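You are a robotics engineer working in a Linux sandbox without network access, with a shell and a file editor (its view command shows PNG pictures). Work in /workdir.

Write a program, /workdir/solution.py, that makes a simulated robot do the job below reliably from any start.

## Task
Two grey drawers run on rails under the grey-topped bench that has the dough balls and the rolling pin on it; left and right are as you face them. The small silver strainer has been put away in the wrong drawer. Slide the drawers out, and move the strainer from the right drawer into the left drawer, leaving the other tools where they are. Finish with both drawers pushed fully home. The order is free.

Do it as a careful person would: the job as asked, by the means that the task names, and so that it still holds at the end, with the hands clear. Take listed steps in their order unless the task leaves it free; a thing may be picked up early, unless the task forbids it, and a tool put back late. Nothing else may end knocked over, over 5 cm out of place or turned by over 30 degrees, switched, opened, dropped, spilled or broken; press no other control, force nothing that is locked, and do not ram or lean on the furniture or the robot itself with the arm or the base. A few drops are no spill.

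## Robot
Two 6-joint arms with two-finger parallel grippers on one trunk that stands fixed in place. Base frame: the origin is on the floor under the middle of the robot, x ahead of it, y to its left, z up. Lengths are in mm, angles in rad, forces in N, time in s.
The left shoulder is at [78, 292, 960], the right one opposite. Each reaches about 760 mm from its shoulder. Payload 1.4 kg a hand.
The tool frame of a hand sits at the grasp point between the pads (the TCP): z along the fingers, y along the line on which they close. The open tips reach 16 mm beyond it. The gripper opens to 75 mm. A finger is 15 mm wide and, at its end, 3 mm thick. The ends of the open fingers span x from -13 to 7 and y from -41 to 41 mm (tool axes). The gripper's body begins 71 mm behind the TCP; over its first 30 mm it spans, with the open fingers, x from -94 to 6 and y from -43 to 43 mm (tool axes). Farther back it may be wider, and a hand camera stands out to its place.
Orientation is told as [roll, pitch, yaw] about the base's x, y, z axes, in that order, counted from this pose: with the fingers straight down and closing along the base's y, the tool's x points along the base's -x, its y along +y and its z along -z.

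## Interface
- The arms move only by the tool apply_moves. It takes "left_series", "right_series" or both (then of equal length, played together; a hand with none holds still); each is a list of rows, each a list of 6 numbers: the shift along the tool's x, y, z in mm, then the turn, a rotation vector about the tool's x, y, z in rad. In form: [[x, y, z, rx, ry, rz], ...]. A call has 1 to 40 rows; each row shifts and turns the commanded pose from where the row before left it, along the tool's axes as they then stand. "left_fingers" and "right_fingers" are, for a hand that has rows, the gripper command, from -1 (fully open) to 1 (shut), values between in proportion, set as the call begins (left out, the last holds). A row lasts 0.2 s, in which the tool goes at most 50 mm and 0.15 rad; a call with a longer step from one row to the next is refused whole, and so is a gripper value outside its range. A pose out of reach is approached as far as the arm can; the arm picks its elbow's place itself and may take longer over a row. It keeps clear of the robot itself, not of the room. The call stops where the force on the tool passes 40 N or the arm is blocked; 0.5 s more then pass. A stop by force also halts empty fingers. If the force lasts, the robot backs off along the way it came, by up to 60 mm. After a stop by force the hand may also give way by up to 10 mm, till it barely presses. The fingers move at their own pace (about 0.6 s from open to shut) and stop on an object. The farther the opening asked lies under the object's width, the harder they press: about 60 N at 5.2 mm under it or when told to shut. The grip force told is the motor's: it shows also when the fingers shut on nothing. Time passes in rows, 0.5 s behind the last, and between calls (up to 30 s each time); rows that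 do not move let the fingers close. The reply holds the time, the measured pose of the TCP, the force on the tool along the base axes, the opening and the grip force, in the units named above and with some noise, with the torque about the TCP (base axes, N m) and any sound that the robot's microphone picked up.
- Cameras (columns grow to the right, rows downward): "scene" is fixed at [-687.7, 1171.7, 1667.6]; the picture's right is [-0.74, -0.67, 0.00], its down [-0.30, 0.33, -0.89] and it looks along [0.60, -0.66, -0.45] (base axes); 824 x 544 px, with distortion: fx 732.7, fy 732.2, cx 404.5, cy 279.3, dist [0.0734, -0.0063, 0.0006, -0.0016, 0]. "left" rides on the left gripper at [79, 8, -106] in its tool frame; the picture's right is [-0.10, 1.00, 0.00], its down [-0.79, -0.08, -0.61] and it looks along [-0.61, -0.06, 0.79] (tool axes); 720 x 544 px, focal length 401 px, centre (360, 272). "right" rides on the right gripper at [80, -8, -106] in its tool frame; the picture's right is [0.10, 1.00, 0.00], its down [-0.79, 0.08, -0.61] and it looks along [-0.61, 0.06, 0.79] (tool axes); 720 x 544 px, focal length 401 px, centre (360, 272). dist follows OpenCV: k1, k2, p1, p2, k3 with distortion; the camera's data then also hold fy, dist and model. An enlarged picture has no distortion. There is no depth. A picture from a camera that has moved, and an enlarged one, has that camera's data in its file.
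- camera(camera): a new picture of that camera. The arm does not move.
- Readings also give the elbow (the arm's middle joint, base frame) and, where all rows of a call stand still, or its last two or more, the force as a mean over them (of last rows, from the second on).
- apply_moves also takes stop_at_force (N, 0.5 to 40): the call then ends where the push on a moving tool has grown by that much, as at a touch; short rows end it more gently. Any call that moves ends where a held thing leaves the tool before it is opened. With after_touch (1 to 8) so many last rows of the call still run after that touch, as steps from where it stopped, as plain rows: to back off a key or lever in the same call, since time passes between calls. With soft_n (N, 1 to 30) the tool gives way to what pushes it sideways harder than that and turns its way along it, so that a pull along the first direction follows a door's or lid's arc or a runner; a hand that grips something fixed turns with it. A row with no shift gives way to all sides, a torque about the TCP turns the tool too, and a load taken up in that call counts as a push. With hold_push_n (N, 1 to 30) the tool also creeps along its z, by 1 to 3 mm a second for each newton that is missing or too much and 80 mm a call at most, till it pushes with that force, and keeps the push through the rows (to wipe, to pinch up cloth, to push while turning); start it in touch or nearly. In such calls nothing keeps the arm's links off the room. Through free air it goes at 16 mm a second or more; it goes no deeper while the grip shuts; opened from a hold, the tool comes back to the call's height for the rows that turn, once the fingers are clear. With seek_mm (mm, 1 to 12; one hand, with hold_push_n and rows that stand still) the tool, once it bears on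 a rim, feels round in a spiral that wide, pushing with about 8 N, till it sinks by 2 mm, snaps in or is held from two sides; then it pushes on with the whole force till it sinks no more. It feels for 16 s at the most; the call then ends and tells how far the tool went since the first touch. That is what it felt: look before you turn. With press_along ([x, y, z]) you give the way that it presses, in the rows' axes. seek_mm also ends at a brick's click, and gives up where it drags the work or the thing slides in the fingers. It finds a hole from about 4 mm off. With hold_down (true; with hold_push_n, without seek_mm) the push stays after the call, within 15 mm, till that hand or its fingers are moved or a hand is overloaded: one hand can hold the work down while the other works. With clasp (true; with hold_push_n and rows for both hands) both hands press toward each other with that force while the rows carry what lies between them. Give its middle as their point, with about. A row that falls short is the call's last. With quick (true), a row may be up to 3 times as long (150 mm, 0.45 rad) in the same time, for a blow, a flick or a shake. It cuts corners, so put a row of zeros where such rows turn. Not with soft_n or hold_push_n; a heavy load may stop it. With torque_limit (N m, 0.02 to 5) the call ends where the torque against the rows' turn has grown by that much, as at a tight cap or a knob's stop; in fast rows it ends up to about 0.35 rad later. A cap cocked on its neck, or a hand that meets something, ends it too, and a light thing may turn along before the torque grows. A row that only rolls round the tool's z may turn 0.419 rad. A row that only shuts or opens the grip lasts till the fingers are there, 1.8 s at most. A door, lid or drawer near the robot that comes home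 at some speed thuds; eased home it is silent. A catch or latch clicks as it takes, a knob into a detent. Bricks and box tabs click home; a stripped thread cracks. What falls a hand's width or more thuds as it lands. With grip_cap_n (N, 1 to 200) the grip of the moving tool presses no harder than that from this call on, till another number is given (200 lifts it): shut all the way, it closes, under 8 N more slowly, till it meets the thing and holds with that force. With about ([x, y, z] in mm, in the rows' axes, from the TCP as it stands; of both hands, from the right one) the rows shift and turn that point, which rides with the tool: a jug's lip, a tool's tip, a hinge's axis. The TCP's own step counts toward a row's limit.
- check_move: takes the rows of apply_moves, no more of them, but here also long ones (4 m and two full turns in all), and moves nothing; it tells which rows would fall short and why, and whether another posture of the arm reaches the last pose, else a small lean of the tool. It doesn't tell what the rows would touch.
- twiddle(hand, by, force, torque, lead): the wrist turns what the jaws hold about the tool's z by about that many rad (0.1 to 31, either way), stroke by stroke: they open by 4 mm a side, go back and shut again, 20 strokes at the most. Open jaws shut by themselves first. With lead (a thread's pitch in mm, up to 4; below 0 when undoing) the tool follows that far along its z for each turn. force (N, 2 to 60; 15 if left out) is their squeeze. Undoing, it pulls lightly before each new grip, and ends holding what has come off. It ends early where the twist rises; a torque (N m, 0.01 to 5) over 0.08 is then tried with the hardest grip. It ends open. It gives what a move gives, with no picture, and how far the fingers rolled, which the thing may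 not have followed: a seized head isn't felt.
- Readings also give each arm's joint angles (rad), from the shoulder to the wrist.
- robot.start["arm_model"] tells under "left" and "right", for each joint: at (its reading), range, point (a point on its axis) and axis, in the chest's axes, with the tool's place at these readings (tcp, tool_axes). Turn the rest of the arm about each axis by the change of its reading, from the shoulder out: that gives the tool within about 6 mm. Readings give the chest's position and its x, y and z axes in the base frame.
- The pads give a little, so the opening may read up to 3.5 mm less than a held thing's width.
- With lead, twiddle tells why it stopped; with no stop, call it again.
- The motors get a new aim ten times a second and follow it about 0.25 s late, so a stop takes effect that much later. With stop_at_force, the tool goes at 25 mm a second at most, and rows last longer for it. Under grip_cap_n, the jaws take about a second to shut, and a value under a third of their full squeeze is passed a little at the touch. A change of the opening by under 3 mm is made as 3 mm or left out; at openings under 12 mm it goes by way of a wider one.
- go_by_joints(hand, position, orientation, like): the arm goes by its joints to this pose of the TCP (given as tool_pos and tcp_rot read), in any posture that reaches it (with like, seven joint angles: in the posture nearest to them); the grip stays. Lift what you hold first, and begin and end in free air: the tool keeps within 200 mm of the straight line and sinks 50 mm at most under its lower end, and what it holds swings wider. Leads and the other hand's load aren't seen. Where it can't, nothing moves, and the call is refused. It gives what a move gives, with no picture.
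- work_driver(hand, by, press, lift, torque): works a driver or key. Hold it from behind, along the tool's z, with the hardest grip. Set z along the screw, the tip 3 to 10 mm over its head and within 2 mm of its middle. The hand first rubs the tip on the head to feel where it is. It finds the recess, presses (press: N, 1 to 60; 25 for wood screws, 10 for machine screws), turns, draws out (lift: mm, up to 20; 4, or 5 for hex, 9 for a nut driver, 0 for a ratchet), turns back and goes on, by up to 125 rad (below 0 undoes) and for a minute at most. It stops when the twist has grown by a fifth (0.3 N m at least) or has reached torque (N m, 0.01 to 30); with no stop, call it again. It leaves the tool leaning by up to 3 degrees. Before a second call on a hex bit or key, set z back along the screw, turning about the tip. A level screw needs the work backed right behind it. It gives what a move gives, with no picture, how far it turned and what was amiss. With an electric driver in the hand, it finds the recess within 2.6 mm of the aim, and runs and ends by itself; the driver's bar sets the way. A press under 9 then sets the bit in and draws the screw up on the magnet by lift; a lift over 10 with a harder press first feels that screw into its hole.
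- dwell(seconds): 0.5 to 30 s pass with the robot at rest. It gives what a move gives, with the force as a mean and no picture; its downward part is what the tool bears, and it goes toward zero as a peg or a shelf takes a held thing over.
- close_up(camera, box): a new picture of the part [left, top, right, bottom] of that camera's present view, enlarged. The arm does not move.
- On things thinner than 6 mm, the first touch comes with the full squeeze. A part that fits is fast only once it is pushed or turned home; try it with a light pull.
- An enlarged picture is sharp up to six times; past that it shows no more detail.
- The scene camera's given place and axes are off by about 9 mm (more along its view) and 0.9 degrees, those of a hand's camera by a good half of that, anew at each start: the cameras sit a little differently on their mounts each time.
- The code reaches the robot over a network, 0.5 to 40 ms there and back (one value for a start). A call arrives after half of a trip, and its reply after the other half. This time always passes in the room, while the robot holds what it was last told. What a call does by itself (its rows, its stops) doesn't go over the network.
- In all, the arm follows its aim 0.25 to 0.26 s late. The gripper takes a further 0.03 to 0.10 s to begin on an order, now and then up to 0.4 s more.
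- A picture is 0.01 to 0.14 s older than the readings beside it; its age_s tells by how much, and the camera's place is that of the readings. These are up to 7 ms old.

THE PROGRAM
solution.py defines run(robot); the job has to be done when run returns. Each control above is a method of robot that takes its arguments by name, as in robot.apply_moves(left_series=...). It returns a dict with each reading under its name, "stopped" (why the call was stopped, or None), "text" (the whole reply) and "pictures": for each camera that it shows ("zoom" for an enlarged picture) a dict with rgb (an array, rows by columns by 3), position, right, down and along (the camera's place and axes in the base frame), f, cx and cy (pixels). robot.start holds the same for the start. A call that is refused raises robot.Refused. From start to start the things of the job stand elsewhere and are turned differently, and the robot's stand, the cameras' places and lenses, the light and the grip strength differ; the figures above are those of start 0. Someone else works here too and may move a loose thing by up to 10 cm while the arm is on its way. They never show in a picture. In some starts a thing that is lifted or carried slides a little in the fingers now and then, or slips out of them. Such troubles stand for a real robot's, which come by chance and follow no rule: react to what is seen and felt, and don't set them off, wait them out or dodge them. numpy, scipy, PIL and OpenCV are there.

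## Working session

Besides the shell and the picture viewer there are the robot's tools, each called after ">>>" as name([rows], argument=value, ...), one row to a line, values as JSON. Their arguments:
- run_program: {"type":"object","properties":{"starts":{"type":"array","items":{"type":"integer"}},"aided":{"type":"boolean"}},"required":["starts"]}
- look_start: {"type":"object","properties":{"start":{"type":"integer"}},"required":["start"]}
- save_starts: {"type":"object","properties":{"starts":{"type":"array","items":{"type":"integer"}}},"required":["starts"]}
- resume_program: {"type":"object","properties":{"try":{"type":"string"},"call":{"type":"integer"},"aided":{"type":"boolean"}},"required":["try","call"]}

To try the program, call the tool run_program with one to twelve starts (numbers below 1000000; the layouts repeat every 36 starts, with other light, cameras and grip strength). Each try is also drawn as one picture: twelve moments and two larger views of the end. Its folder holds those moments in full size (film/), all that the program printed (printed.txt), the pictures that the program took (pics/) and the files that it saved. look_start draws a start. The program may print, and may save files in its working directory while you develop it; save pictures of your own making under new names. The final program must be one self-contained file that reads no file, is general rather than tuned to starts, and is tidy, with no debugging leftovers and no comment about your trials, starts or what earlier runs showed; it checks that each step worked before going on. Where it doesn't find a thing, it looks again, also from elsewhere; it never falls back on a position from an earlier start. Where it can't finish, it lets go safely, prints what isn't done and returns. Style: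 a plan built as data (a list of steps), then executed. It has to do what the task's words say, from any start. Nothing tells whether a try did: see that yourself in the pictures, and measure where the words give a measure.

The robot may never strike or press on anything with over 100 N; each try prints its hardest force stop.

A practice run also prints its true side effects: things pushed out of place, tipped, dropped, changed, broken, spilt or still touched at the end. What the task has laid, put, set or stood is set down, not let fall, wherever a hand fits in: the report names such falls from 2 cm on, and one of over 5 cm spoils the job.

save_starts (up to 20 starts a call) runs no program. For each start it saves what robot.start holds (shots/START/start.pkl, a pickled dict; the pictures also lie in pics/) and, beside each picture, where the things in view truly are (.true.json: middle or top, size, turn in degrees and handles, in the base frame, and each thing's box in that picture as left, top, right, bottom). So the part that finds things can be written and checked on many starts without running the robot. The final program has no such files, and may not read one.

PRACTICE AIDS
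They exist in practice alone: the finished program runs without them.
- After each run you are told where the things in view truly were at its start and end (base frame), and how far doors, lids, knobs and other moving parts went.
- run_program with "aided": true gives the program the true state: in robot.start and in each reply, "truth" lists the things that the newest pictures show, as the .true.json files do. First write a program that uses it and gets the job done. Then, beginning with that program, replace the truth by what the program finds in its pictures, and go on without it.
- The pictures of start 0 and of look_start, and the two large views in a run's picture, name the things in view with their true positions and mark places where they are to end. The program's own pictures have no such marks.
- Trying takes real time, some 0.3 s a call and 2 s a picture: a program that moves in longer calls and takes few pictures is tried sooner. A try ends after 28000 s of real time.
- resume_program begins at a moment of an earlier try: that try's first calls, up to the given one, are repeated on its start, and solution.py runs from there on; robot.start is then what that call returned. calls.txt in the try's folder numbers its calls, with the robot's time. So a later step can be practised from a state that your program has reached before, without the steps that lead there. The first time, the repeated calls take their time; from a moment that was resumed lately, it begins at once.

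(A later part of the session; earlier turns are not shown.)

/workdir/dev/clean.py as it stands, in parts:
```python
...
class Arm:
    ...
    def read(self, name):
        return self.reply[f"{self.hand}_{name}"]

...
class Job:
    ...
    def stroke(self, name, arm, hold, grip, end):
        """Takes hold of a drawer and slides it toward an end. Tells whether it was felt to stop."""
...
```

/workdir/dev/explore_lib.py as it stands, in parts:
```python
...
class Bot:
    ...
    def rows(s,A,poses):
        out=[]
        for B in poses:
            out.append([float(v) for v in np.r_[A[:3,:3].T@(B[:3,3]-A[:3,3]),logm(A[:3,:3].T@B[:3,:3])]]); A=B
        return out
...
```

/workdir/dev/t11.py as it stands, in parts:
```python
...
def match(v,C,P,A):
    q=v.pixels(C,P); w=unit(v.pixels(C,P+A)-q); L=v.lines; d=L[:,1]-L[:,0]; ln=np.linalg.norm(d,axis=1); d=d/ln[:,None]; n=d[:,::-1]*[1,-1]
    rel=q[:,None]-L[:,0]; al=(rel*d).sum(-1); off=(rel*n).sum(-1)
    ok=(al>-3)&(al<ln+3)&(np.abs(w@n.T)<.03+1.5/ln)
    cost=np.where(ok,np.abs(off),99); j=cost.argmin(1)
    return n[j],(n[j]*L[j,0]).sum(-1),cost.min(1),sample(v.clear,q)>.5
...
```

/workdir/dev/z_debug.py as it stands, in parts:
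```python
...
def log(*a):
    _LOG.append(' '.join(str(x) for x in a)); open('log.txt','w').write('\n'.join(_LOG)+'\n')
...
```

```bash
cd /workdir; cat > dev/t75.py <<'E'
import glob,re,numpy as np
seqs=[]
for f in sorted(glob.glob('runs/02[2-9]*/log.txt')):
    L=open(f).read().split('\n'); rows=[]
    for i,l in enumerate(L):
        m=re.match(r'  [lr] (\S+) (\d+) \[(.*?)\] lag \[(.*?)\].*F \[(.*?)\] op (\S+) (\S+)',l)
        if m and int(m[2])>0 and float(m[7])>20:
            p,lag,F=[np.array(m[k].split(),float) for k in(3,4,5)]; rows.append((p[0],p[0]-lag[0],np.linalg.norm(F)))
        elif l.startswith('STROKE'): rows=[]
        elif (l.startswith('DRAG') and 'True_' in l) or l.startswith('TROUBLE in drag'):
            seqs.append((f[5:-8],np.array(rows),l[:4])); rows=[]
print(len(seqs))
for nm,r,k in seqs:
    gain=np.diff(r[:,0]); stroke=np.diff(r[:,1]); F=r[1:,2]; gone=r[1:,0]-r[0,0]
    st=0; out=[]
    for j in range(len(gain)):
        st=st+1 if (gone[j]>15 or F[j]>25) and gain[j]<0.4*stroke[j] else 0
        if st>=(1 if F[j]>29 else 2 if F[j]>25 else 3): out.append(j); break
    short=r[-1,0]-r[out[0]+1,0] if out else None
    mv=F[(gain>0.6*stroke)&(stroke<4)]
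    if k!='DRAG' or short is None or short>0.5 or (len(mv) and np.median(mv)>23): print(nm,k,'short',short,'moving F',np.median(mv).round() if len(mv) else None,'last',F[-4:].round(),gain[-4:].round(1))
E
python3 dev/t75.py; grep -E "^LOOK" runs/029_start1100/log.txt | tail -5 | cut -c1-200; tail -4 <(grep -E "^(LOOK|STRAINER|TRANSFER)" runs/029_start1108/log.txt | grep -B3 -A2 "STRAINER \[2[5-9]") | cut -c1-200;  grep -E "^(STRAINER|TRANSFER)" runs/029_start1108/log.txt | cut -c1-200
```

```text
99
023_start1028 TROU short None moving F 22.0 last [21. 22. 22. 26.] [3.7 2.5 3.3 1.8]
023_start1028 TROU short None moving F None last [20. 27.] [0.4 0.4]
023_start1029 DRAG short 0.0 moving F 23.0 last [23. 23. 26. 32.] [2.6 3.1 2.5 0.1]
024_start1020 DRAG short 0.0 moving F 23.0 last [23. 21. 24. 31.] [1.9 4.  1.9 0.2]
024_start110 TROU short None moving F 29.0 last [13. 18. 29.] [-152.9  -25.9   -1.9]
024_start110 DRAG short 0.0 moving F 25.0 last [22. 27. 26. 29.] [2.6 3.2 1.4 0.3]
025_start1056 DRAG short 0.20000000000000018 moving F 23.0 last [25. 27. 27. 30.] [1.5 0.2 0.2 0.2]
025_start1067 DRAG short 0.0 moving F 25.0 last [25. 25. 29. 32.] [3.8 1.9 1.8 0.2]
025_start1071 DRAG short 0.6000000000000001 moving F 20.0 last [21. 23. 27. 29.] [2.7 0.7 0.2 0.6]
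029_start1099 DRAG short 0.0 moving F 24.0 last [23. 23. 24. 30.] [2.1 1.8 3.3 0.8]
029_start1100 TROU short 0.0 moving F 24.0 last [23. 26. 27. 29.] [2.  2.  0.  0.3]
029_start1100 TROU short 0.0 moving F None last [13. 22. 26. 26.] [0.1 0.3 0.2 0.1]
029_start1102 DRAG short 0.0 moving F 23.0 last [26. 23. 24. 29.] [3.6 3.4 1.7 0.4]
029_start1110 DRAG short 0.7 moving F 20.0 last [20. 26. 28. 32.] [2.8 0.4 0.1 0.7]
029_start1111 DRAG short 0.30000000000000027 moving F 23.0 last [23. 25. 27. 31.] [3.3 1.  0.3 0.3]
LOOK 32 right good [3, 48, 20] 0.61 0.61 corr [ 0.4 -3.  -0.5] [-0.3  0.3 -0.1] off [ 1.4 -1.7 -7.9] slides [  1.  222.7] [0.0, 220.5] [821.0, 188.0, 720.0] 9.0 3 [694.0, 745.0]
LOOK 33 right good [39, 42, 136] 0.65 0.66 corr [-2.6 -2.3  8.3] [ 0.   1.3 -0.1] off [  4.    0.6 -16.2] slides [ -0.6 220.3] [0.0, 220.5]
LOOK 34 right good [10, 60, 34] 0.54 0.54 corr [ 0.5 -2.3 -0.7] [ 0.1  0.7 -0.7] off [  3.5   2.9 -15.5] slides [-0.6 -4.4] [0.0, 0.0]
LOOK 35 right good [11, 55, 31] 0.61 0.62 corr [ 0.8  1.7 -0.4] [-0.3 -0.4  0.3] off [  2.7   1.2 -15.1] slides [-0.6 -4.8] [0.0, 0.0]
LOOK 36 right good [12, 59, 28] 0.63 0.63 corr [-7.2 -0.4  0.4] [-0.2 -0.  -0.2] off [  9.9   1.6 -15.5] slides [-0.6  0.1] [0.0, 0.0]
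STRAINER [25, 26, 27, 28] [-194.2  150.1  729.6] 151 [-5.4 -0.3 57. ] [-0.4 45. ] 0.65 0.68 3.4s
STRAINER [25, 26, 27, 28] [-181.9  144.5  697.9] 153 [  0.4   0.3 -57.3] [ 0.2 -0.5] 0.37 0.38 2.7s
LOOK 29 left good [62, 13, 30] 0.83 0.83 corr [-1.4  1.1  9.6] [ 0.8 -2.5 -1.2] off [  5.6  -2.7 -13.8] slides [318.6 317.3] [317.3, 316.8] [470.0, 178.0, 734.0] 150.0 20 [679.0, 789.0]
LOOK 30 left good [57, 0, 22] 0.59 0.68 corr [-4.2  4.6  2.3] [-0.1  1.1  0.4] off [  9.8  -7.3 -16.1] slides [183.5 317.3] [182.1, 316.8] [605.0, 178.0, 734.0] 150.0 20 [679.0, 789.0]
STRAINER [13, 14, 15, 16] [ 61.1  98.  729.9] -122 [13.5  0.1 55.7] [-0.1 -0.1] 0.27 0.29 4.1s
STRAINER [13, 14, 15, 16] [ 99.4  75.2 697.4] -104 [  0.   -0.1 -57.3] [-0.2 -0.2] 0.26 0.30 2.8s
STRAINER [17, 18, 19, 20] [-113.8 -137.3  729.9] -179 [13.3  0.4 55.7] [-0.1  0.4] 0.67 0.69 3.4s
STRAINER [17, 18, 19, 20] [-104.6 -133.1  711.3] 179 [  6.2   0.3 -57. ] [10.3 -1.1] 0.52 0.53 2.7s
TRANSFER 4.14 right width 4 [ 12.8 -30.5   3.7] z [-3.8 -1.4 -9.1] out [-25.   0.  40.] to [-201.1  124.   730. ] 178 in [ 0.  0. 70.] 15.6s
STRAINER [25, 26, 27, 28] [-194.2  150.1  729.6] 151 [-5.4 -0.3 57. ] [-0.4 45. ] 0.65 0.68 3.4s
STRAINER [25, 26, 27, 28] [-181.9  144.5  697.9] 153 [  0.4   0.3 -57.3] [ 0.2 -0.5] 0.37 0.38 2.7s
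```

```bash
cd /workdir; f=runs/029_start1104/log.txt; n=$(grep -n "TROUBLE in run_rows" $f | head -1 | cut -d: -f1); grep -E "^TRANSFER" $f | cut -c1-200; sed -n "$((n-8)),$((n+18))p" $f | cut -c1-195; grep -nE "26[0-9]\.[0-9] s|3[0-9][0-9]\.[0-9] s (camera|go_by)" runs/029_start1105/calls.txt | head -0; grep -n "LOOK 43" -A3 runs/029_start1105/log.txt | cut -c1-150; grep -n "LOOK 36" -B8 runs/029_start1105/log.txt | cut -c1-150
```

```text
TRANSFER 2.68 left width 14 [-50.3  -1.6   3.7] z [-8.2  2.3 -5.2] out [-25.   0.  70.] to [-208.5  292.   731. ] 80 in [ 0.  0. 70.] 16.9s
TRANSFER 4.44 left width 4 [23.9 23.7  2.5] z [-6.7  3.9 -6.3] out [-25.   0.  55.] to [-42.1 228.  730. ] 180 in [-85.   0.  70.] 12.1s
  l 251.3 2 [ -57.7 -161.   719.2] lag [-1.2 -1.2 -8.1] [-0.1 -0.  -0.2] F [ 3.4 -3.7 -4.2] op 16.8 37.1
  l 252.4 3 [ -59.5 -157.   729.7] lag [ -3.    2.2 -12.7] [ 0.4  0.4 -0.1] F [ 8.3 -7.3 -5.1] op 16.8 36.7
  l 253.6 3 [ -60.  -155.2  739.3] lag [ -4.3   5.3 -17.7] [ 0.8  0.9 -0.1] F [ 6.6 -6.2 -4.7] op 16.8 36.8
  l 254.7 3 [ -59.  -158.7  754. ] lag [ -4.    4.  -17.7] [ 0.9  0.9 -0.2] F [-1.5  1.6 -2.4] op 16.8 36.5
  l 255.9 2 [ -58.7 -159.5  768.6] lag [ -3.3   2.8 -14.8] [ 0.9  0.8 -0.2] F [  9.8 -10.8  -3.7] op 16.8 37.1
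  follow miss [ 0.4 -1.   1.6]
  l 256.8 2 [ -65.7 -157.6  778.8] lag [ -1.9   4.4 -12.4] [ 1.1  0.8 -0.2] F [ 10.3 -11.5  -3.9] op 16.8 37.2
  l 259.4 0 [ -73.2 -157.2  786.1] lag [0.5 0.3 0.3] [-0.  -0.   0.1] F [ 3.2 -2.5 -0.5] op 0.0 37.0
TROUBLE in run_rows the left arm was stopped: stopped in row 2 (left hand): the held thing left the tool; the commanded pose is now the measured one
TROUBLE in command the left arm was stopped: stopped in row 2 (left hand): the held thing left the tool; the commanded pose is now the measured one
TROUBLE in follow the left arm was stopped: stopped in row 2 (left hand): the held thing left the tool; the commanded pose is now the measured one
  l 260.7 4 [ -73.2 -157.1  786. ] lag [0.5 0.4 0.2] [-0.  -0.   0.1] F [ 1.8 -1.8 -0.4] op 0.0 37.0
  l 261.4 0 [ -73.  -156.9  785.9] lag [ 0.2  0.2 -0.1] [0. 0. 0.] F [ 2.7 -3.2 -1. ] op 0.0 37.1
  l 262.9 4 [ -72.9 -156.8  785.9] lag [ 0.3  0.3 -0.1] [0. 0. 0.] F [ 0.3 -0.7  0.7] op 26.0 0.1
  l 263.9 2 [ -85.1 -153.8  780.5] lag [ -0.8   5.  -11.6] [ 1.3  1.  -0.2] F [ 5.5 -4.6 -2.6] op 26.0 0.0
  l 265.0 3 [ -85.6 -156.2  798.8] lag [ -1.9   5.5 -14.2] [ 1.3  1.  -0.2] F [ 3.8 -2.1 -1.6] op 26.0 0.1
  l 265.9 2 [ -84.2 -159.4  819.2] lag [ -1.4   3.7 -12.1] [ 1.1  0.8 -0.3] F [-2.6  3.2 -2. ] op 26.0 0.2
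  l 266.9 2 [ -85.1 -158.3  832.5] lag [ -2.4   4.3 -13.3] [ 1.2  0.9 -0.2] F [-3.9  5.  -0.4] op 26.0 0.0
  follow miss [-1.   0.3 -1.5]
  l 268.1 0 [ -84.7 -158.   832.2] lag [ 0.4  0.3 -0.3] [0. 0. 0.] F [ 2.2 -3.5  0.2] op 26.0 0.0
  l 272.0 16 [-249.1  178.7  958.4] lag [ 3.3 -1.3  0.6] [ 0.1 -0.4  0.1] F [ 0.1 -1.1 -1. ] op 26.0 0.0
  l 273.8 4 [-250.4  179.6  958.6] lag [ 2.  -0.4  0.8] [ 0.  -0.   0.2] F [ 0.7 -1.4  0.5] op 74.5 0.0
LOOK 27 left good [36, 3, 124] 0.86 0.86 corr [ 5.5 -3.2  2.1] [ 0.5 -0.6 -0.1] off [ 4.7  1.6 -2.9] slides [319.6 312.6] [316.2, 310.5] [529.0, -138.0, 720.0] 173.0 0 [696.0, 743.0]
  l 275.4 0 [-244.9  176.1  960.7] lag [ 0.  -0.2  0. ] [0. 0. 0.] F [ 0.7 -0.2 -0.6] op 74.5 0.1
  l 277.7 8 [-224.1  248.5  929.8] lag [-1.3 -1.3  1.5] [ 0.1 -0.6  0.1] F [-1.6 -0.6  0.4] op 74.5 0.1
LOOK 28 left good [89, 21, 52] 0.83 0.83 corr [2.2 1.8 0.4] [ 0.2 -0.2  0. ] off [ 2.6 -0.2 -3.3] slides [318.7 312.6] [316.2, 310.5] [529.0, -138.0, 720.0] 173.0 0 [696.0, 743.0]
  l 279.4 0 [-222.   250.2  930.4] lag [-0.1 -0.1  0.2] [ 0.1 -0.1 -0.1] F [-0.3  0.4  0.6] op 74.5 0.1
296:LOOK 43 right good [21, 103, 64] 0.93 0.93 corr [-2.3 -0.1  1. ] [ 0.1 -0.1  0.2] off [ 1.2  2.  -1.6] slides [303.  318.9] [302.2, 317.9] [647.0,
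297-STRAINER [36, 37, 38, 39] [ 62.3  85.4 730.1] -91 [13.6  0.3 55.7] [ 0.1 -0.1] 0.29 0.31 3.3s
298-STRAINER [36, 37, 38, 39] [ 16.8  79.1 698.4] -1 [  0.4  -0.4 -57.3] [ 0.5 -0.1] 0.27 0.27 2.0s
299-STRAINER [40, 41, 42, 43] [  71.4 -184.4  730.4] -13 [13.6  0.5 55.6] [ 0.4 -0. ] 0.51 0.61 2.7s
265-  l 363.9 4 [-121.5 -126.   793.5] lag [0.8 0.4 0.4] [-0.1 -0.1  0.2] F [ 1.8 -2.3  0.5] op 26.0 0.0
266-  l 364.8 2 [-124.7 -122.   792.1] lag [ -1.4   4.2 -14.7] [1.  0.8 0.2] F [-4.   3.6 -1.1] op 26.0 0.1
267-  l 365.9 3 [-124.1 -124.4  815.5] lag [ -1.2   3.8 -13.9] [1.  0.6 0.1] F [-0.8  0.5 -2.5] op 26.0 0.1
268-  l 366.9 2 [-123.9 -126.2  833.6] lag [ -0.5   2.5 -12.7] [0.8 0.4 0.1] F [ 3.  -1.9 -1.9] op 26.0 0.1
269-  follow miss [ 0.4 -0.9 -0.9]
270-  l 368.0 0 [-124.1 -125.1  832.6] lag [-0.2  1.1 -1. ] [0.3 0.2 0.1] F [-1.   1.  -0.5] op 26.0 0.1
271-  l 371.6 14 [-240.3  180.6  952.3] lag [-2.5  0.7 -5.5] [0.3 0.7 0. ] F [ 3.2 -1.5 -1.4] op 26.0 0.1
272-  l 373.2 4 [-239.7  180.5  954.8] lag [-1.9  0.6 -3. ] [0.2 0.5 0.1] F [ 3.  -0.6  0.5] op 74.8 0.0
273:LOOK 36 left good [78, 21, 173] 0.90 0.90 corr [-1.6 -4.8  9.3] [2.7 1.4 0.4] off [-1.5 -0.4  0.9] slides [303.4 319.9] [302.2, 317.9] [647.0, -17
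```

```bash
cd /workdir/dev && wc -l *.py | tail -1 && cat e_arm.py
```

```text
  6771 total

# ---------------------------------------------------------------------------------------------
# The arms
# ---------------------------------------------------------------------------------------------

OPEN = 75.0


class Trouble(Exception):
    """A step went otherwise than planned."""


class Arm:
    """Moves one hand, and keeps track of how its readings relate to the bench.

    The hand's orientation is read some degrees wrong and its place a few mm, so the two are
    related to the bench separately, and anew with every picture.
    """

    def __init__(self, robot, hand):
        self.robot, self.hand, self.reply, self.aim = robot, hand, robot.start, None
        self.bench, self.bench_turn, self.offset = np.eye(4), np.eye(3), np.zeros(3)
        self.mount_error = np.zeros(3)
        self.offsets = [self.offset]  # all that the pictures of the bench have shown so far
        self.mishaps = []  # the poses in which something went wrong

    def read(self, name):
        return self.reply[f"{self.hand}_{name}"]

    @property
    def reading(self):
        rotation = Rotation.from_euler("xyz", self.read("tcp_rot")).as_matrix()
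        return pose(rotation @ FINGERS_DOWN, self.read("tool_pos"))

    def as_read(self, poses):
        """What the readings say when the tool is in these poses of the bench frame."""
        positions = poses[..., :3, 3] @ self.bench[:3, :3].T + self.bench[:3, 3] + self.offset
        return poses_of(self.bench_turn @ poses[..., :3, :3], positions)

    def as_true(self, reading):
        position = (reading[:3, 3] - self.offset - self.bench[:3, 3]) @ self.bench[:3, :3]
        return pose(self.bench_turn.T @ reading[:3, :3], position)

    @property
    def pose(self):
        return self.as_true(self.reading)

    @property
    def is_held_up(self):
        """Whether the hand stays above or beside its aim by more than the soft joints explain."""
        lag = np.maximum((self.reading - self.aim)[:3, 3], (-np.inf, -np.inf, 0))
        return np.linalg.norm(lag) + np.linalg.norm(self.read("wrist_force")) / 2 > 30

    def learn(self, reading, true):
        self.bench_turn = reading[:3, :3] @ true[:3, :3].T
        self.offset = reading[:3, 3] - (self.bench @ true)[:3, 3]

    def take_view(self):
        picture = self.robot.camera(camera=self.hand)["pictures"][self.hand]
        return view_of(picture, self.reading, self.read("opening"), self.mount_error)

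    def take_aim(self):
        """Makes the present pose the commanded one: the arm is eased, and rows count from here."""
        self.aim = self.reading
        with suppress(self.robot.Refused):
            self.reply = self.robot.go_by_joints(
                hand=self.hand, position=self.read("tool_pos"), orientation=self.read("tcp_rot"),
                like=self.read("joint angles"))

    def command(self, aims):
        """Commands these poses in turn, as far as they are in reach. True if all are."""
        for first in range(0, len(aims), 40):
            chunk = np.array([self.aim, *aims[first:first + 40]])
            steps = np.linalg.inv(chunk[:-1]) @ chunk[1:]
            rows = np.c_[steps[:, :3, 3], turn_vector(steps[:, :3, :3])].tolist()
            verdict = self.robot.check_move(**{f"{self.hand}_series": rows})["text"]
            short = re.search(r"fall short: rows? (\d+)", verdict)
            rows = rows[:int(short[1]) - 1] if short else rows
            if rows:
                self.run_rows(rows, chunk[len(rows)])
            if short:
                return False
        return True

    def run_rows(self, rows, aim, **options):
        self.reply = self.robot.apply_moves(**{f"{self.hand}_series": rows}, **options)
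        self.aim = aim
        why = "it leant on something" if "leant on" in self.reply["text"] else self.reply["stopped"]
        if why:
            self.take_aim()
            raise Trouble(f"the {self.hand} arm was stopped: {why}")

    def set_fingers(self, opening, **options):
        """Returns the opening at which the fingers come to rest."""
        options[f"{self.hand}_fingers"] = 1 - 2 * opening / OPEN
        self.run_rows([[0] * 6] * 4, self.aim, **options)
        return self.read("opening")

    def go_as_read(self, readings, step=STRIDE):
        if not self.command(through([self.aim, *readings], step)):
            raise Trouble(f"the {self.hand} arm can't reach")

    def go(self, path, step=STRIDE):
        """Moves through poses of the bench frame, by at most step in each row."""
        self.go_as_read(self.as_read(np.array(path)), step)

    def follow(self, path, step=12.0):
        """Moves through poses of the bench frame step by step, leading the aim by as much as the
        soft joints lag, unless something holds the hand up."""
        start = pose(self.aim[:3, :3], self.reading[:3, 3])
        lead = self.aim[:3, 3] - start[:3, 3]
        for wanted in through([start, *self.as_read(np.array(path))], step)[1:]:
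            if self.is_held_up:
                self.take_aim()
                raise Trouble(f"the {self.hand} hand was held up")
            if not self.command(between(self.aim, shifted(wanted, lead), step / 2)):
                self.go_as_read([wanted], step / 2)
            lead = np.clip(lead + 0.6 * (wanted[:3, 3] - self.reading[:3, 3]), -20, 20)

    def drag(self, way, distance, to_stop):
        """Drags what the hand holds along a way of the bench frame; if there is a stop at that
        distance, slowly up to it. Tells whether the thing came to a stop."""
        way, start = self.bench[:3, :3] @ way, self.reading[:3, 3]
        gone, lag, stalls, stopped = 0.0, 0.0, 0, False
        while gone < distance + (25 if to_stop else -3) and not stopped:
            rest = distance - gone
            nudge = np.clip(lag / 5, 1.5, 3)  # an arm that lags little soon presses hard
            stroke, step = (rest - 20, 10) if rest > 30 else (nudge, 0.5) if to_stop else (rest, 3)
            if not self.command(between(self.aim, shifted(self.aim, stroke * way), step)):
                break
            gain = (self.reading[:3, 3] - start) @ way - gone
            gone += gain
            lag = (self.aim - self.reading)[:3, 3] @ way
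            force = np.linalg.norm(self.read("wrist_force"))
            taut = gone > 15 or force > 27 or lag > 45
            stalls = stalls + 1 if taut and gain < 0.4 * stroke else 0
            stopped = stalls >= (2 if not to_stop else 1 if force > 29 else 3)
        self.take_aim()
        return stopped
```

```bash
cd /workdir/dev && cat f_plan.py
```

```text
# ---------------------------------------------------------------------------------------------
# Planning. A pose's risk is near zero where there is reach and room to spare, and about one
# where either runs out.
# ---------------------------------------------------------------------------------------------

PLATFORM = np.array([(-80, -430, 800), (160, 430, 865)])
PARKED_LEFT_ARM = np.array([(0, 330, 980), (340, 520, 1300)])


def gripper_spheres(opening):
    """The gripper, its camera and the wrist's last motor as spheres in the tool frame."""
    finger = np.array([(0, 1.5, 13, 3), (-4, 4, -2, 6), (-24, 4, -10, 6), (-2, 7, -22, 9),
                       (-45, 6, -30, 8), (-5, 11, -48, 13), (-45, 11, -52, 13), (-88, 10, -54, 12)])
    finger[:, 1] += opening / 2
    body = [(x, y, -76, 19) for x in (-8, -44, -80) for y in (-32, 32)]
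    wrist = [(-44, 0, z, 36) for z in (-105, -135, -165)]
    camera = [(87, 0, -126, 24), (30, 0, -126, 14)]
    return np.r_[finger, finger * (1, -1, 1, 1), body, wrist, camera]


def arm_shape(hand, readings):
    """For tool poses in the base frame: the least margin of any joint to its limit (rad, or
    100 mm of stretch), and the centres and radii of spheres round the wrist and forearm."""
    tool_x, tool_z = readings[..., :3, 0], readings[..., :3, 2]
    wrist = readings[..., :3, 3] - 166.2 * tool_z - 44.4 * tool_x
    base = np.array([60.0, 300 * SIDE[hand], 960])
    out = unit((wrist - base) * (1, 1, 0))
    pitch = np.arctan2((tool_z * out).sum(-1), tool_z[..., 2]) % (2 * np.pi)
    sine, cosine = np.sin(pitch)[..., None], np.cos(pitch)[..., None]
    wrist_axis, forearm_end = sine * EZ - cosine * out, wrist - 74 * (sine * out + cosine * EZ)
    upper, lower, shoulder = 264.0, 252.3, base + 20 * out
    line = forearm_end - shoulder
    stretch = np.linalg.norm(line, axis=-1)
    bend = np.arccos(np.clip((stretch ** 2 - upper ** 2 - lower ** 2) / (2 * upper * lower), -1, 1))
    lean = (np.arctan2((line * out).sum(-1), line[..., 2])
            - np.arctan2(lower * np.sin(bend), upper + lower * np.cos(bend)))
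    wrist_yaw = np.arcsin(np.clip((tool_z * np.cross(EZ, out)).sum(-1), -1, 1))
    wrist_roll = np.arccos(np.clip(-(tool_x * wrist_axis).sum(-1), -1, 1))
    margin = np.min([(upper + lower - stretch) / 100, 2.81 - bend, lean + 1.2,
                     1.53 - np.abs(pitch - lean - bend - 0.24), 1.3 - np.abs(wrist_yaw),
                     2.05 - wrist_roll], axis=0)
    elbow = shoulder + upper * (np.sin(lean)[..., None] * out + np.cos(lean)[..., None] * EZ)
    centres = np.stack([wrist + 68 * wrist_axis, forearm_end, 0.7 * forearm_end + 0.3 * elbow], -2)
    return margin, centres, np.array([50.0, 48.0, 45.0])


def box_gap(points, boxes):
    gap = np.inf
    for low, high in boxes:
        beyond = np.maximum(low - points, points - high)
        outside = np.linalg.norm(np.maximum(beyond, 0), axis=-1)
        gap = np.minimum(gap, outside + np.minimum(beyond.max(-1), 0))
    return gap


def risk_of(spare, scale):
    return np.exp(np.minimum(-spare / scale, 5))


def reach_risk(arm, poses):
    return risk_of(arm_shape(arm.hand, arm.as_read(poses))[0] - 0.08, 0.07)


def mishap_risk(arm, poses):
    """Some risk for each earlier mishap in much the same pose."""
    scales = np.c_[np.full((4, 3), 0.5), np.full(4, 70.0)]
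    return sum(0.5 * np.exp(-(((poses - mishap) / scales) ** 2).sum((-1, -2)))
               for mishap in arm.mishaps)


def clutter_risk(points, radii, clutter):
    gaps = [(things.gap(points) - radii).min(-1) for things in clutter]
    return 0.7 * risk_of(np.min(gaps, axis=0), 8) if gaps else 0.0


def hand_risk(arm, poses, opening, slides, clutter=()):
    """The risk that the arm can't take each of these poses, or touches something in it."""
    risk = reach_risk(arm, poses)
    near = risk < 10
    readings, spheres = arm.as_read(poses[near]), gripper_spheres(opening)
    _, arm_centres, arm_radii = arm_shape(arm.hand, readings)
    hand = place(poses[near], spheres[:, :3])
    centres = np.concatenate([hand, place(np.linalg.inv(arm.bench), arm_centres)], -2)
    other_arm = np.sort(PARKED_LEFT_ARM * (1, -SIDE[arm.hand], 1), axis=0)
    gap = np.minimum(box_gap(centres, room_boxes(slides)),
                     box_gap(place(arm.bench, centres), [PLATFORM, other_arm]))
    hand_gap, arm_gap = np.split(gap - np.r_[spheres[:, 3], arm_radii], [len(spheres)], -1)
    risk[near] += (risk_of(hand_gap.min(-1) - 2, 5) + risk_of(arm_gap.min(-1) - 10, 5)
                   + clutter_risk(hand, spheres[:, 3], clutter))
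    return risk + mishap_risk(arm, poses)


def strainer_risk(poses, slides, clutter):
    """The risk that the strainer touches anything but a drawer's floor in each of these poses."""
    centres, radii = place(poses, STRAINER_SPHERES[:, :3]), STRAINER_SPHERES[:, 3]
    walls = [box for box in room_boxes(slides) if box[1, 2] > FLOOR_Z]
    gap = (box_gap(centres, walls) - radii).min(-1)
    return risk_of(gap - 4, 6) + clutter_risk(centres, radii, clutter)


def brush_risk(poses, opening, strainer):
    """The risk that the empty hand touches the strainer in each of these poses."""
    spheres, outline = gripper_spheres(opening), place(strainer, np.r_[RIM[0], WIRES[0]])
    distances = np.linalg.norm(place(poses, spheres[:, :3])[..., None, :] - outline, axis=-1)
    return risk_of((distances.min(-1) - spheres[:, 3]).min(-1) - 4, 4)


def plan_travel(arm, goal, slides):
    """A way for the empty hand from where it is to a pose, the shortest of the safest."""
    start, opening = arm.pose, arm.read("opening")
    home = arm.as_true(home_reading(arm.hand))

    def above(end):
        return [shifted(end, (-back, 0, max(height - end[2, 3], 0)))
                for back, height in grid((0, 50), (0, 870, 950))]

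    routes = [[first, *middle, last, goal]
              for first in above(start) for last in above(goal) for middle in ([], [home])]

    def cost(route):
        poses = np.array(through([start, *route], 20))
        risks = hand_risk(arm, poses, opening, slides)
        wide = hand_risk(arm, shifted(poses, -12 * EZ), opening + 20, slides)
        return risks.max() + 0.02 * np.minimum(wide, 2).sum() + 0.003 * len(poses)
    return min(routes, key=cost)


def home_reading(hand, yaw=0.0, side=250.0):
    return pose(about(EZ, yaw) @ about(EY, -25) @ FINGERS_DOWN, (330, side * SIDE[hand], 980))


def park_reading(hand):
    return pose(FINGERS_DOWN, (270, 430 * SIDE[hand], 1030))


CAMERA_PLACE = (80, 0, -106)  # in the tool frame, roughly
SIGHT_ANGLE = np.radians(24)  # between the fingers and the line of sight that clears them


def plan_view(arm, eye, target, slides):
    """A tool pose in reach whose camera is near the eye and shows the target before the fingers.
    Returns its cost, too."""
    shifts, swings = grid(span(120, 30), span(180, 30), span(60, 30)), span(45, 15)
    sight = unit(target - eye - shifts)[:, None]
    yaws = np.arctan2(sight[..., 1], np.maximum(sight[..., 0], 0.35)) + np.radians(swings)
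    level = turn(yaws.reshape(-1, 1) * EZ).reshape(*yaws.shape, 3, 3)
    upward = unit(np.cross(sight, level[..., 1]))
    tool_z = np.cos(SIGHT_ANGLE) * sight - np.sin(SIGHT_ANGLE) * upward
    tool_y = unit(np.cross(level[..., 0], tool_z))
    rotations = np.stack([np.cross(tool_y, tool_z), tool_y, tool_z], -1)
    poses = poses_of(rotations, (eye + shifts)[:, None] - rotations @ CAMERA_PLACE)
    cost = np.linalg.norm(shifts, axis=-1)[:, None] / 300 + np.abs(swings) / 200
    cost = cost + 4 * hand_risk(arm, poses, OPEN + 30, slides) + (poses[..., 2, 3] < 900)
    best = np.unravel_index(np.argmin(cost), cost.shape)
    return cost[best], poses[best]


@dataclass
class Hold:
    """A part of a drawer that the fingers can take, and how much it is shunned."""
    part: str
    point: tuple  # in the drawer's frame
    width: float
    opening: float
    grips: np.ndarray  # the hand's yaw, tilt and lean in degrees
    cost: float

    def tool(self, name, slides, grips):
        turns = Rotation.from_euler("zxy", grips[..., [0, 2, 1]] * (1, 1, -1), degrees=True)
        return poses_of(turns.as_matrix() @ FINGERS_DOWN, drawer_origin(name, slides) + self.point)

    def holds(self, opening):
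        return abs(opening - self.width) < 6


# The top of the front serves where the handle has come too near the robot to be reached.
HOLDS = [Hold("handle", (0, 0, BAR_Z), 2 * BAR_RADIUS, 30.0,
              grid((90, -90), range(0, 56, 5), span(40, 10)), cost=0.0),
         Hold("front", (44, 0, FRONT_TOP_Z - 10), 19.0, 56.0,
              grid((90, -90), range(0, 16, 5), span(30, 10)), cost=0.3)]
APPROACH = 60.0


def free_travel(bench, name):
    """How far a drawer may come out and still keep clear of the robot."""
    slides = np.arange(TRAVEL, -1, -5)
    outline = np.r_[grid((34,), span(180, 10), (800,)), grid((-6,), span(80, 10), (800,))]
    points = place(bench, outline + drawer_origin(name, SHUT) - slides[:, None, None] * EX)
    return slides[np.argmax(box_gap(points, [PLATFORM]).min(-1) > 25)]


def stroke_effort(arm, name, hold, grip, pulling):
    """What a stroke costs, its risks apart. A steep hand bends far under a push, and a flat or
    outward-facing one sees little of the bench."""
    yaw, tilt, lean = grip
    steep = np.interp(tilt, (0, 15, 25), (0.1, 0.05, 0) if pulling else (0.8, 0.2, 0))
    flat = 0.015 * max(tilt - 45, 0)
    outward = 0.3 * (yaw * SIDE[arm.hand] > 0)
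    return 0.3 + hold.cost + steep + flat + outward + abs(lean) / 150 + 0.2 * (arm.hand != name)


def grip_risks(arm, name, hold, slides, pulling):
    """For each grip on this hold: the risk of dragging the drawer with it, when the soft wrist
    tilts by some degrees, and the risk of taking or leaving it."""
    give = np.interp(hold.grips[:, 1], (20, 35), (10, 5) if pulling else (-26, -16))[:, None] * EY
    tools, bent = [hold.tool(name, slides, grips) for grips in (hold.grips, hold.grips + give)]
    return (hand_risk(arm, bent, hold.width, {**slides, name: 0}),
            np.maximum(hand_risk(arm, tools, hold.opening - 8, slides),
                       hand_risk(arm, backed(tools, APPROACH), hold.opening, slides)))


def plan_stroke(arms, name, goal, slides):
    """The first of the strokes that best slide a drawer toward its goal, as an arm, a hold, a grip
    and the slide it reaches; None if no stroke is worth making."""
    pulling, first = goal > 0, max(slides[name], 1.0)
    stations = np.linspace(first, goal, max(int(np.ceil(abs(goal - first) / 10)), 1) + 1)
    holding, passing = np.stack([
        np.hstack([grip_risks(arm, name, hold, {**slides, name: slide}, pulling)
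                   for arm in arms for hold in HOLDS]) for slide in stations], 1)
    options = [(arm, hold, grip) for arm in arms for hold in HOLDS for grip in hold.grips]
    efforts = [stroke_effort(arm, name, hold, grip, pulling) for arm, hold, grip in options]
    cost_from = np.abs(goal - stations) / 50 + (0 if pulling else 20) * (stations > 0)
    for start in reversed(range(len(stations) - 1)):
        risks = np.maximum(np.maximum.accumulate(holding[start:]), passing[start:])
        costs = (np.maximum(risks, passing[start]) + efforts + cost_from[start:, None])[1:]
        worthwhile = costs.min() < cost_from[start]
        cost_from[start] = min(costs.min(), cost_from[start])
    end, option = np.unravel_index(np.argmin(costs), costs.shape)
    return (*options[option], stations[end + 1]) if worthwhile else None


@dataclass
class Grasp:
    """The tool's pose in the strainer's frame, and how much this grasp is shunned."""
    tool: np.ndarray
    cost: float
    width: float  # of what the fingers shut on
    play: float  # degrees by which the strainer may spin between them
    sink: float = 0.0  # how much deeper the hand goes if the drawer's floor lets it

    def holds(self, opening):
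        return max(self.width - 25, 1) < opening < self.width + 12

    @property
    def opening(self):
        return min(self.width + 23, OPEN)

    @property
    def release(self):
        return min(self.width + 12, OPEN)


def tilted(yaw, tilt):
    return about(EZ, yaw) @ about(EY, -tilt) @ FINGERS_DOWN


def upright_grasps():
    """Pinches across the handle's wires, and pinches on the rim."""
    for x, yaw, tilt, lean in grid((-56, -74), (0, 180), range(-10, 56, 5), span(24, 8)):
        tool = backed(pose(about(EX, lean) @ tilted(yaw, tilt), (x, 0, 0)), 7)
        cost = abs(tilt - 15) / 500 + (lean / 35) ** 2 + 0.1 * (x < -60)
        yield Grasp(tool, cost, width=14, play=4, sink=6)
    angles = [angle * side for angle in range(50, 131, 20) for side in (1, -1)]
    for angle, yaw, tilt, lean in grid(angles, (90, -90), range(-15, 51, 13), (0, 12)):
        tool = backed(pose(about(EY, lean) @ tilted(yaw, tilt), (33, 0, 0)), 4)
        yield Grasp(pose(about(EZ, angle)) @ tool, 1.3 + abs(tilt - 10) / 300, width=4, play=15)


def face_down_grasps():
    """Grips round the dome, and pinches across the wires with the fingertips on the floor."""
    for yaw, back, tilt in grid(span(60, 15), (0, 180), range(-10, 41, 10)):
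        tool = backed(pose(tilted(yaw + back, tilt), (0, 0, 10)), 16)
        yield Grasp(OVERTURN @ tool, abs(tilt) / 100, width=62, play=10, sink=8)
    for x, yaw, tilt in grid((-56, -74), (0, 180), range(-10, 31, 5)):
        tool = backed(pose(tilted(yaw, tilt), (x, 0, 8)), 16)
        yield Grasp(OVERTURN @ tool, abs(tilt) / 50, width=14, play=4, sink=16)


CARRY_LIFT = 112.0
REGRASP_COST = 1.0
COST_LIMIT = 12.0  # of a transfer that the hand can make without running into something


@dataclass
class Transfer:
    """How an arm takes the strainer elsewhere. Both ways lead from a drawer's floor upward."""
    cost: float
    arm: Arm
    grasp: Grasp
    way_out: list
    midway: np.ndarray
    way_in: list

    @property
    def landing(self):
        return self.way_in[0] @ np.linalg.inv(self.grasp.tool)


def plan_way_up(arm, grasp, opening, strainer, slides, clutter):
    """The safest way to lift the strainer clear of its drawer, from under the bench if need be."""
    low, lift = strainer @ grasp.tool, CARRY_LIFT - min(max(hover(strainer).min(), 0), 50)
    ways = [[low, shifted(low, rise * EZ), shifted(low, (-back, 0, min(rise + 25, lift))),
             shifted(low, (-back, 0, lift))]
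            for rise in (45, 30, 15) for back in (0, 25, 50, 85, 130)]

    def risk(way):
        poses = np.array(through(way, 14))
        held = strainer_risk(poses[2:] @ np.linalg.inv(grasp.tool), slides, clutter)
        brush = brush_risk(np.array(through(way[1:], 7)), opening, strainer)
        detour = (way[0] - way[2])[:3, 3].sum() / 4000
        return (hand_risk(arm, poses, opening, slides, clutter).max() + held.max() / 2
                + brush.max() + detour)
    return min(((risk(way), way) for way in ways), key=lambda option: option[0])


def nearest_way_up(ways, start):
    """What is left to go of the way up that passes nearest to this pose."""
    *corners, top = min(ways, key=lambda way: ((way - start)[:, :3, 3] ** 2).sum(-1).min())
    return [corner for corner in corners if corner[2, 3] > start[2, 3] + 3] + [top]


def plan_midway(arm, grasp, start, end, slides):
    """The safest pose, turned either way round, by which to cross from one place to the other."""
    yaw = turn_vector(end[:3, :3] @ start[:3, :3].T)[2]
    middle = (start[:3, 3] + end[:3, 3]) / 2
    midways = [pose(turn(angle / 2 * EZ) @ start[:3, :3], middle - back * EX)
               for angle in (yaw, yaw - 2 * np.pi * np.sign(yaw)) for back in (0, 60)]

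    def risk(midway):
        poses = np.array(through([start, midway, end], 25))
        held = strainer_risk(poses @ np.linalg.inv(grasp.tool), slides, ())
        return hand_risk(arm, poses, grasp.width, slides).max() + held.max() + len(poses) / 1000
    return min(((risk(midway), midway) for midway in midways), key=lambda option: option[0])


def resting_places(floor, rest, slides, clutter):
    """Diverse poses in which the strainer would lie on this floor with room round it."""
    yaws = turn(np.radians(np.arange(0, 360, 10))[:, None] * EZ)
    poses = (poses_of(yaws[None], floor[:, None]) @ rest).reshape(-1, 4, 4)
    ends = place(poses, np.array([(-141.0, 0, 0)]))[:, 0]
    aside = np.abs(ends[:, 1] - (floor[:, 1].max() + floor[:, 1].min()) / 2)
    poses = poses[(aside < INSIDE_HALF) & (ends[:, 0] > floor[:, 0].min() - 30)]
    bowl_risks = clutter_risk(poses[:, None, :3, 3] - 10 * EZ, 24, clutter)
    poses = poses[np.argsort(bowl_risks)[:len(poses) // 2]]
    order = np.argsort(strainer_risk(poses, slides, clutter))
    kinds = np.c_[poses[order, :2, 3] // 24, poses[order, :2, 0].round(2)]
    return poses[order[np.sort(np.unique(kinds, axis=0, return_index=True)[1])[:700]]]


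class Landings:
    """The poses in which the strainer, level or a little tilted, touches down in some resting
    places. Each place may carry a cost for what is still to be done from there."""

    def __init__(self, rests, onward, slides, clutter):
        self.rests, self.slides, self.clutter = rests, slides, clutter
        tilts = grid(span(20, 10), (0, 10), (0,))
        poses = rests[:, None] @ poses_of(turn(np.radians(tilts)), np.zeros(3))
        self.poses = shifted(poses, -hover(poses).min(-1)[..., None] * EZ)
        self.costs = np.reshape(onward, (-1, 1)) + (tilts ** 2).sum(-1) / 2500
        self.costs_with = cache(self.costs_with)

    def costs_with(self, play):
        """The cost of each pose if the strainer may have spun by so many degrees. Its handle is
        to clear the walls even if it has spun a good deal more."""
        def risk(spin, clutter):
            poses = poses_of(about(EZ, spin) @ self.rests[:, :3, :3], self.rests[:, :3, 3])
            return np.minimum(strainer_risk(poses, self.slides, clutter), 4)
        likely = np.average([risk(spin, self.clutter) for spin in (-play, 0, play)], 0, (1, 2, 1))
        caught = risk(-1.7 * play, ()) + risk(1.7 * play, ())
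        return self.costs + (likely + caught / 7)[:, None]

    def best(self, arm, grasp):
        """The two best poses for this grasp, each after its own cost and the hand's risk in it."""
        costs, tools = self.costs_with(grasp.play), self.poses @ grasp.tool
        rough = costs + reach_risk(arm, tools) + risk_of(0.45 - np.abs(tools[..., 2, 1]), 0.02)
        spots = np.argsort(rough.min(1))[:250]
        near = spots, rough[spots].argmin(1)
        risks = hand_risk(arm, tools[near], grasp.release, self.slides, self.clutter)
        order = np.argsort(costs[near] + risks)[:2]
        return list(zip(costs[near][order], risks[order], self.poses[near][order]))


def plan_transfer(arms, strainer, grasps, landings):
    """The arm, grasp and landing that take the strainer there with the least risk."""
    room = landings.slides, landings.clutter
    tools = strainer @ np.array([grasp.tool for grasp in grasps])
    openings = np.array([grasp.opening for grasp in grasps])
    options = []
    for arm in arms:
        picks = np.array([grasp.cost for grasp in grasps])
        for opening in set(openings):
            picks[openings == opening] += hand_risk(arm, tools[openings == opening], opening, *room)
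        for index in np.argsort(picks)[:min(260, (picks < picks.min() + 2.5).sum())]:
            options += [(picks[index] + cost + risk, arm, grasps[index], cost, landing)
                        for cost, risk, landing in landings.best(arm, grasps[index])]
    transfers = []
    for _, arm, grasp, cost, landing in sorted(options, key=lambda option: option[0])[:40]:
        out_risk, way_out = plan_way_up(arm, grasp, grasp.opening, strainer, *room)
        in_risk, way_in = plan_way_up(arm, grasp, grasp.release, landing, *room)
        carry_risk, midway = plan_midway(arm, grasp, way_out[-1], way_in[-1], landings.slides)
        cost += grasp.cost + out_risk + in_risk + carry_risk / 2
        transfers.append(Transfer(cost, arm, grasp, way_out, midway, way_in))
    return min(transfers, key=lambda transfer: transfer.cost)


def plan_next_transfer(arms, strainer, slides, clutter, may_halt):
    """The transfer into the left drawer or, if that is safer, to a place in the right drawer from
    which the strainer can be taken with a better grasp."""
    upright = strainer[2, 2] > 0
    grasps = list(upright_grasps() if upright else face_down_grasps())
    rest = AT_REST if upright else FACE_DOWN
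    left, right = [resting_places(things.floor_seen, rest, slides, clutter) for things in clutter]
    goals = Landings(left, 0.0, slides, clutter)
    direct = plan_transfer(arms, strainer, grasps, goals)
    if not may_halt or direct.cost < 2 * REGRASP_COST:
        return direct
    onward = [grasp.cost + hand_risk(arm, right @ grasp.tool, grasp.opening, slides, clutter)
              + sum(goals.best(arm, grasp)[0][:2])
              for arm in arms for grasp in grasps[::3] if grasp.cost < 0.5]
    halts = Landings(right, np.min(onward, 0) + REGRASP_COST, slides, clutter)
    halting = plan_transfer(arms, strainer, grasps, halts)
    return halting if halting.cost < direct.cost else direct
```

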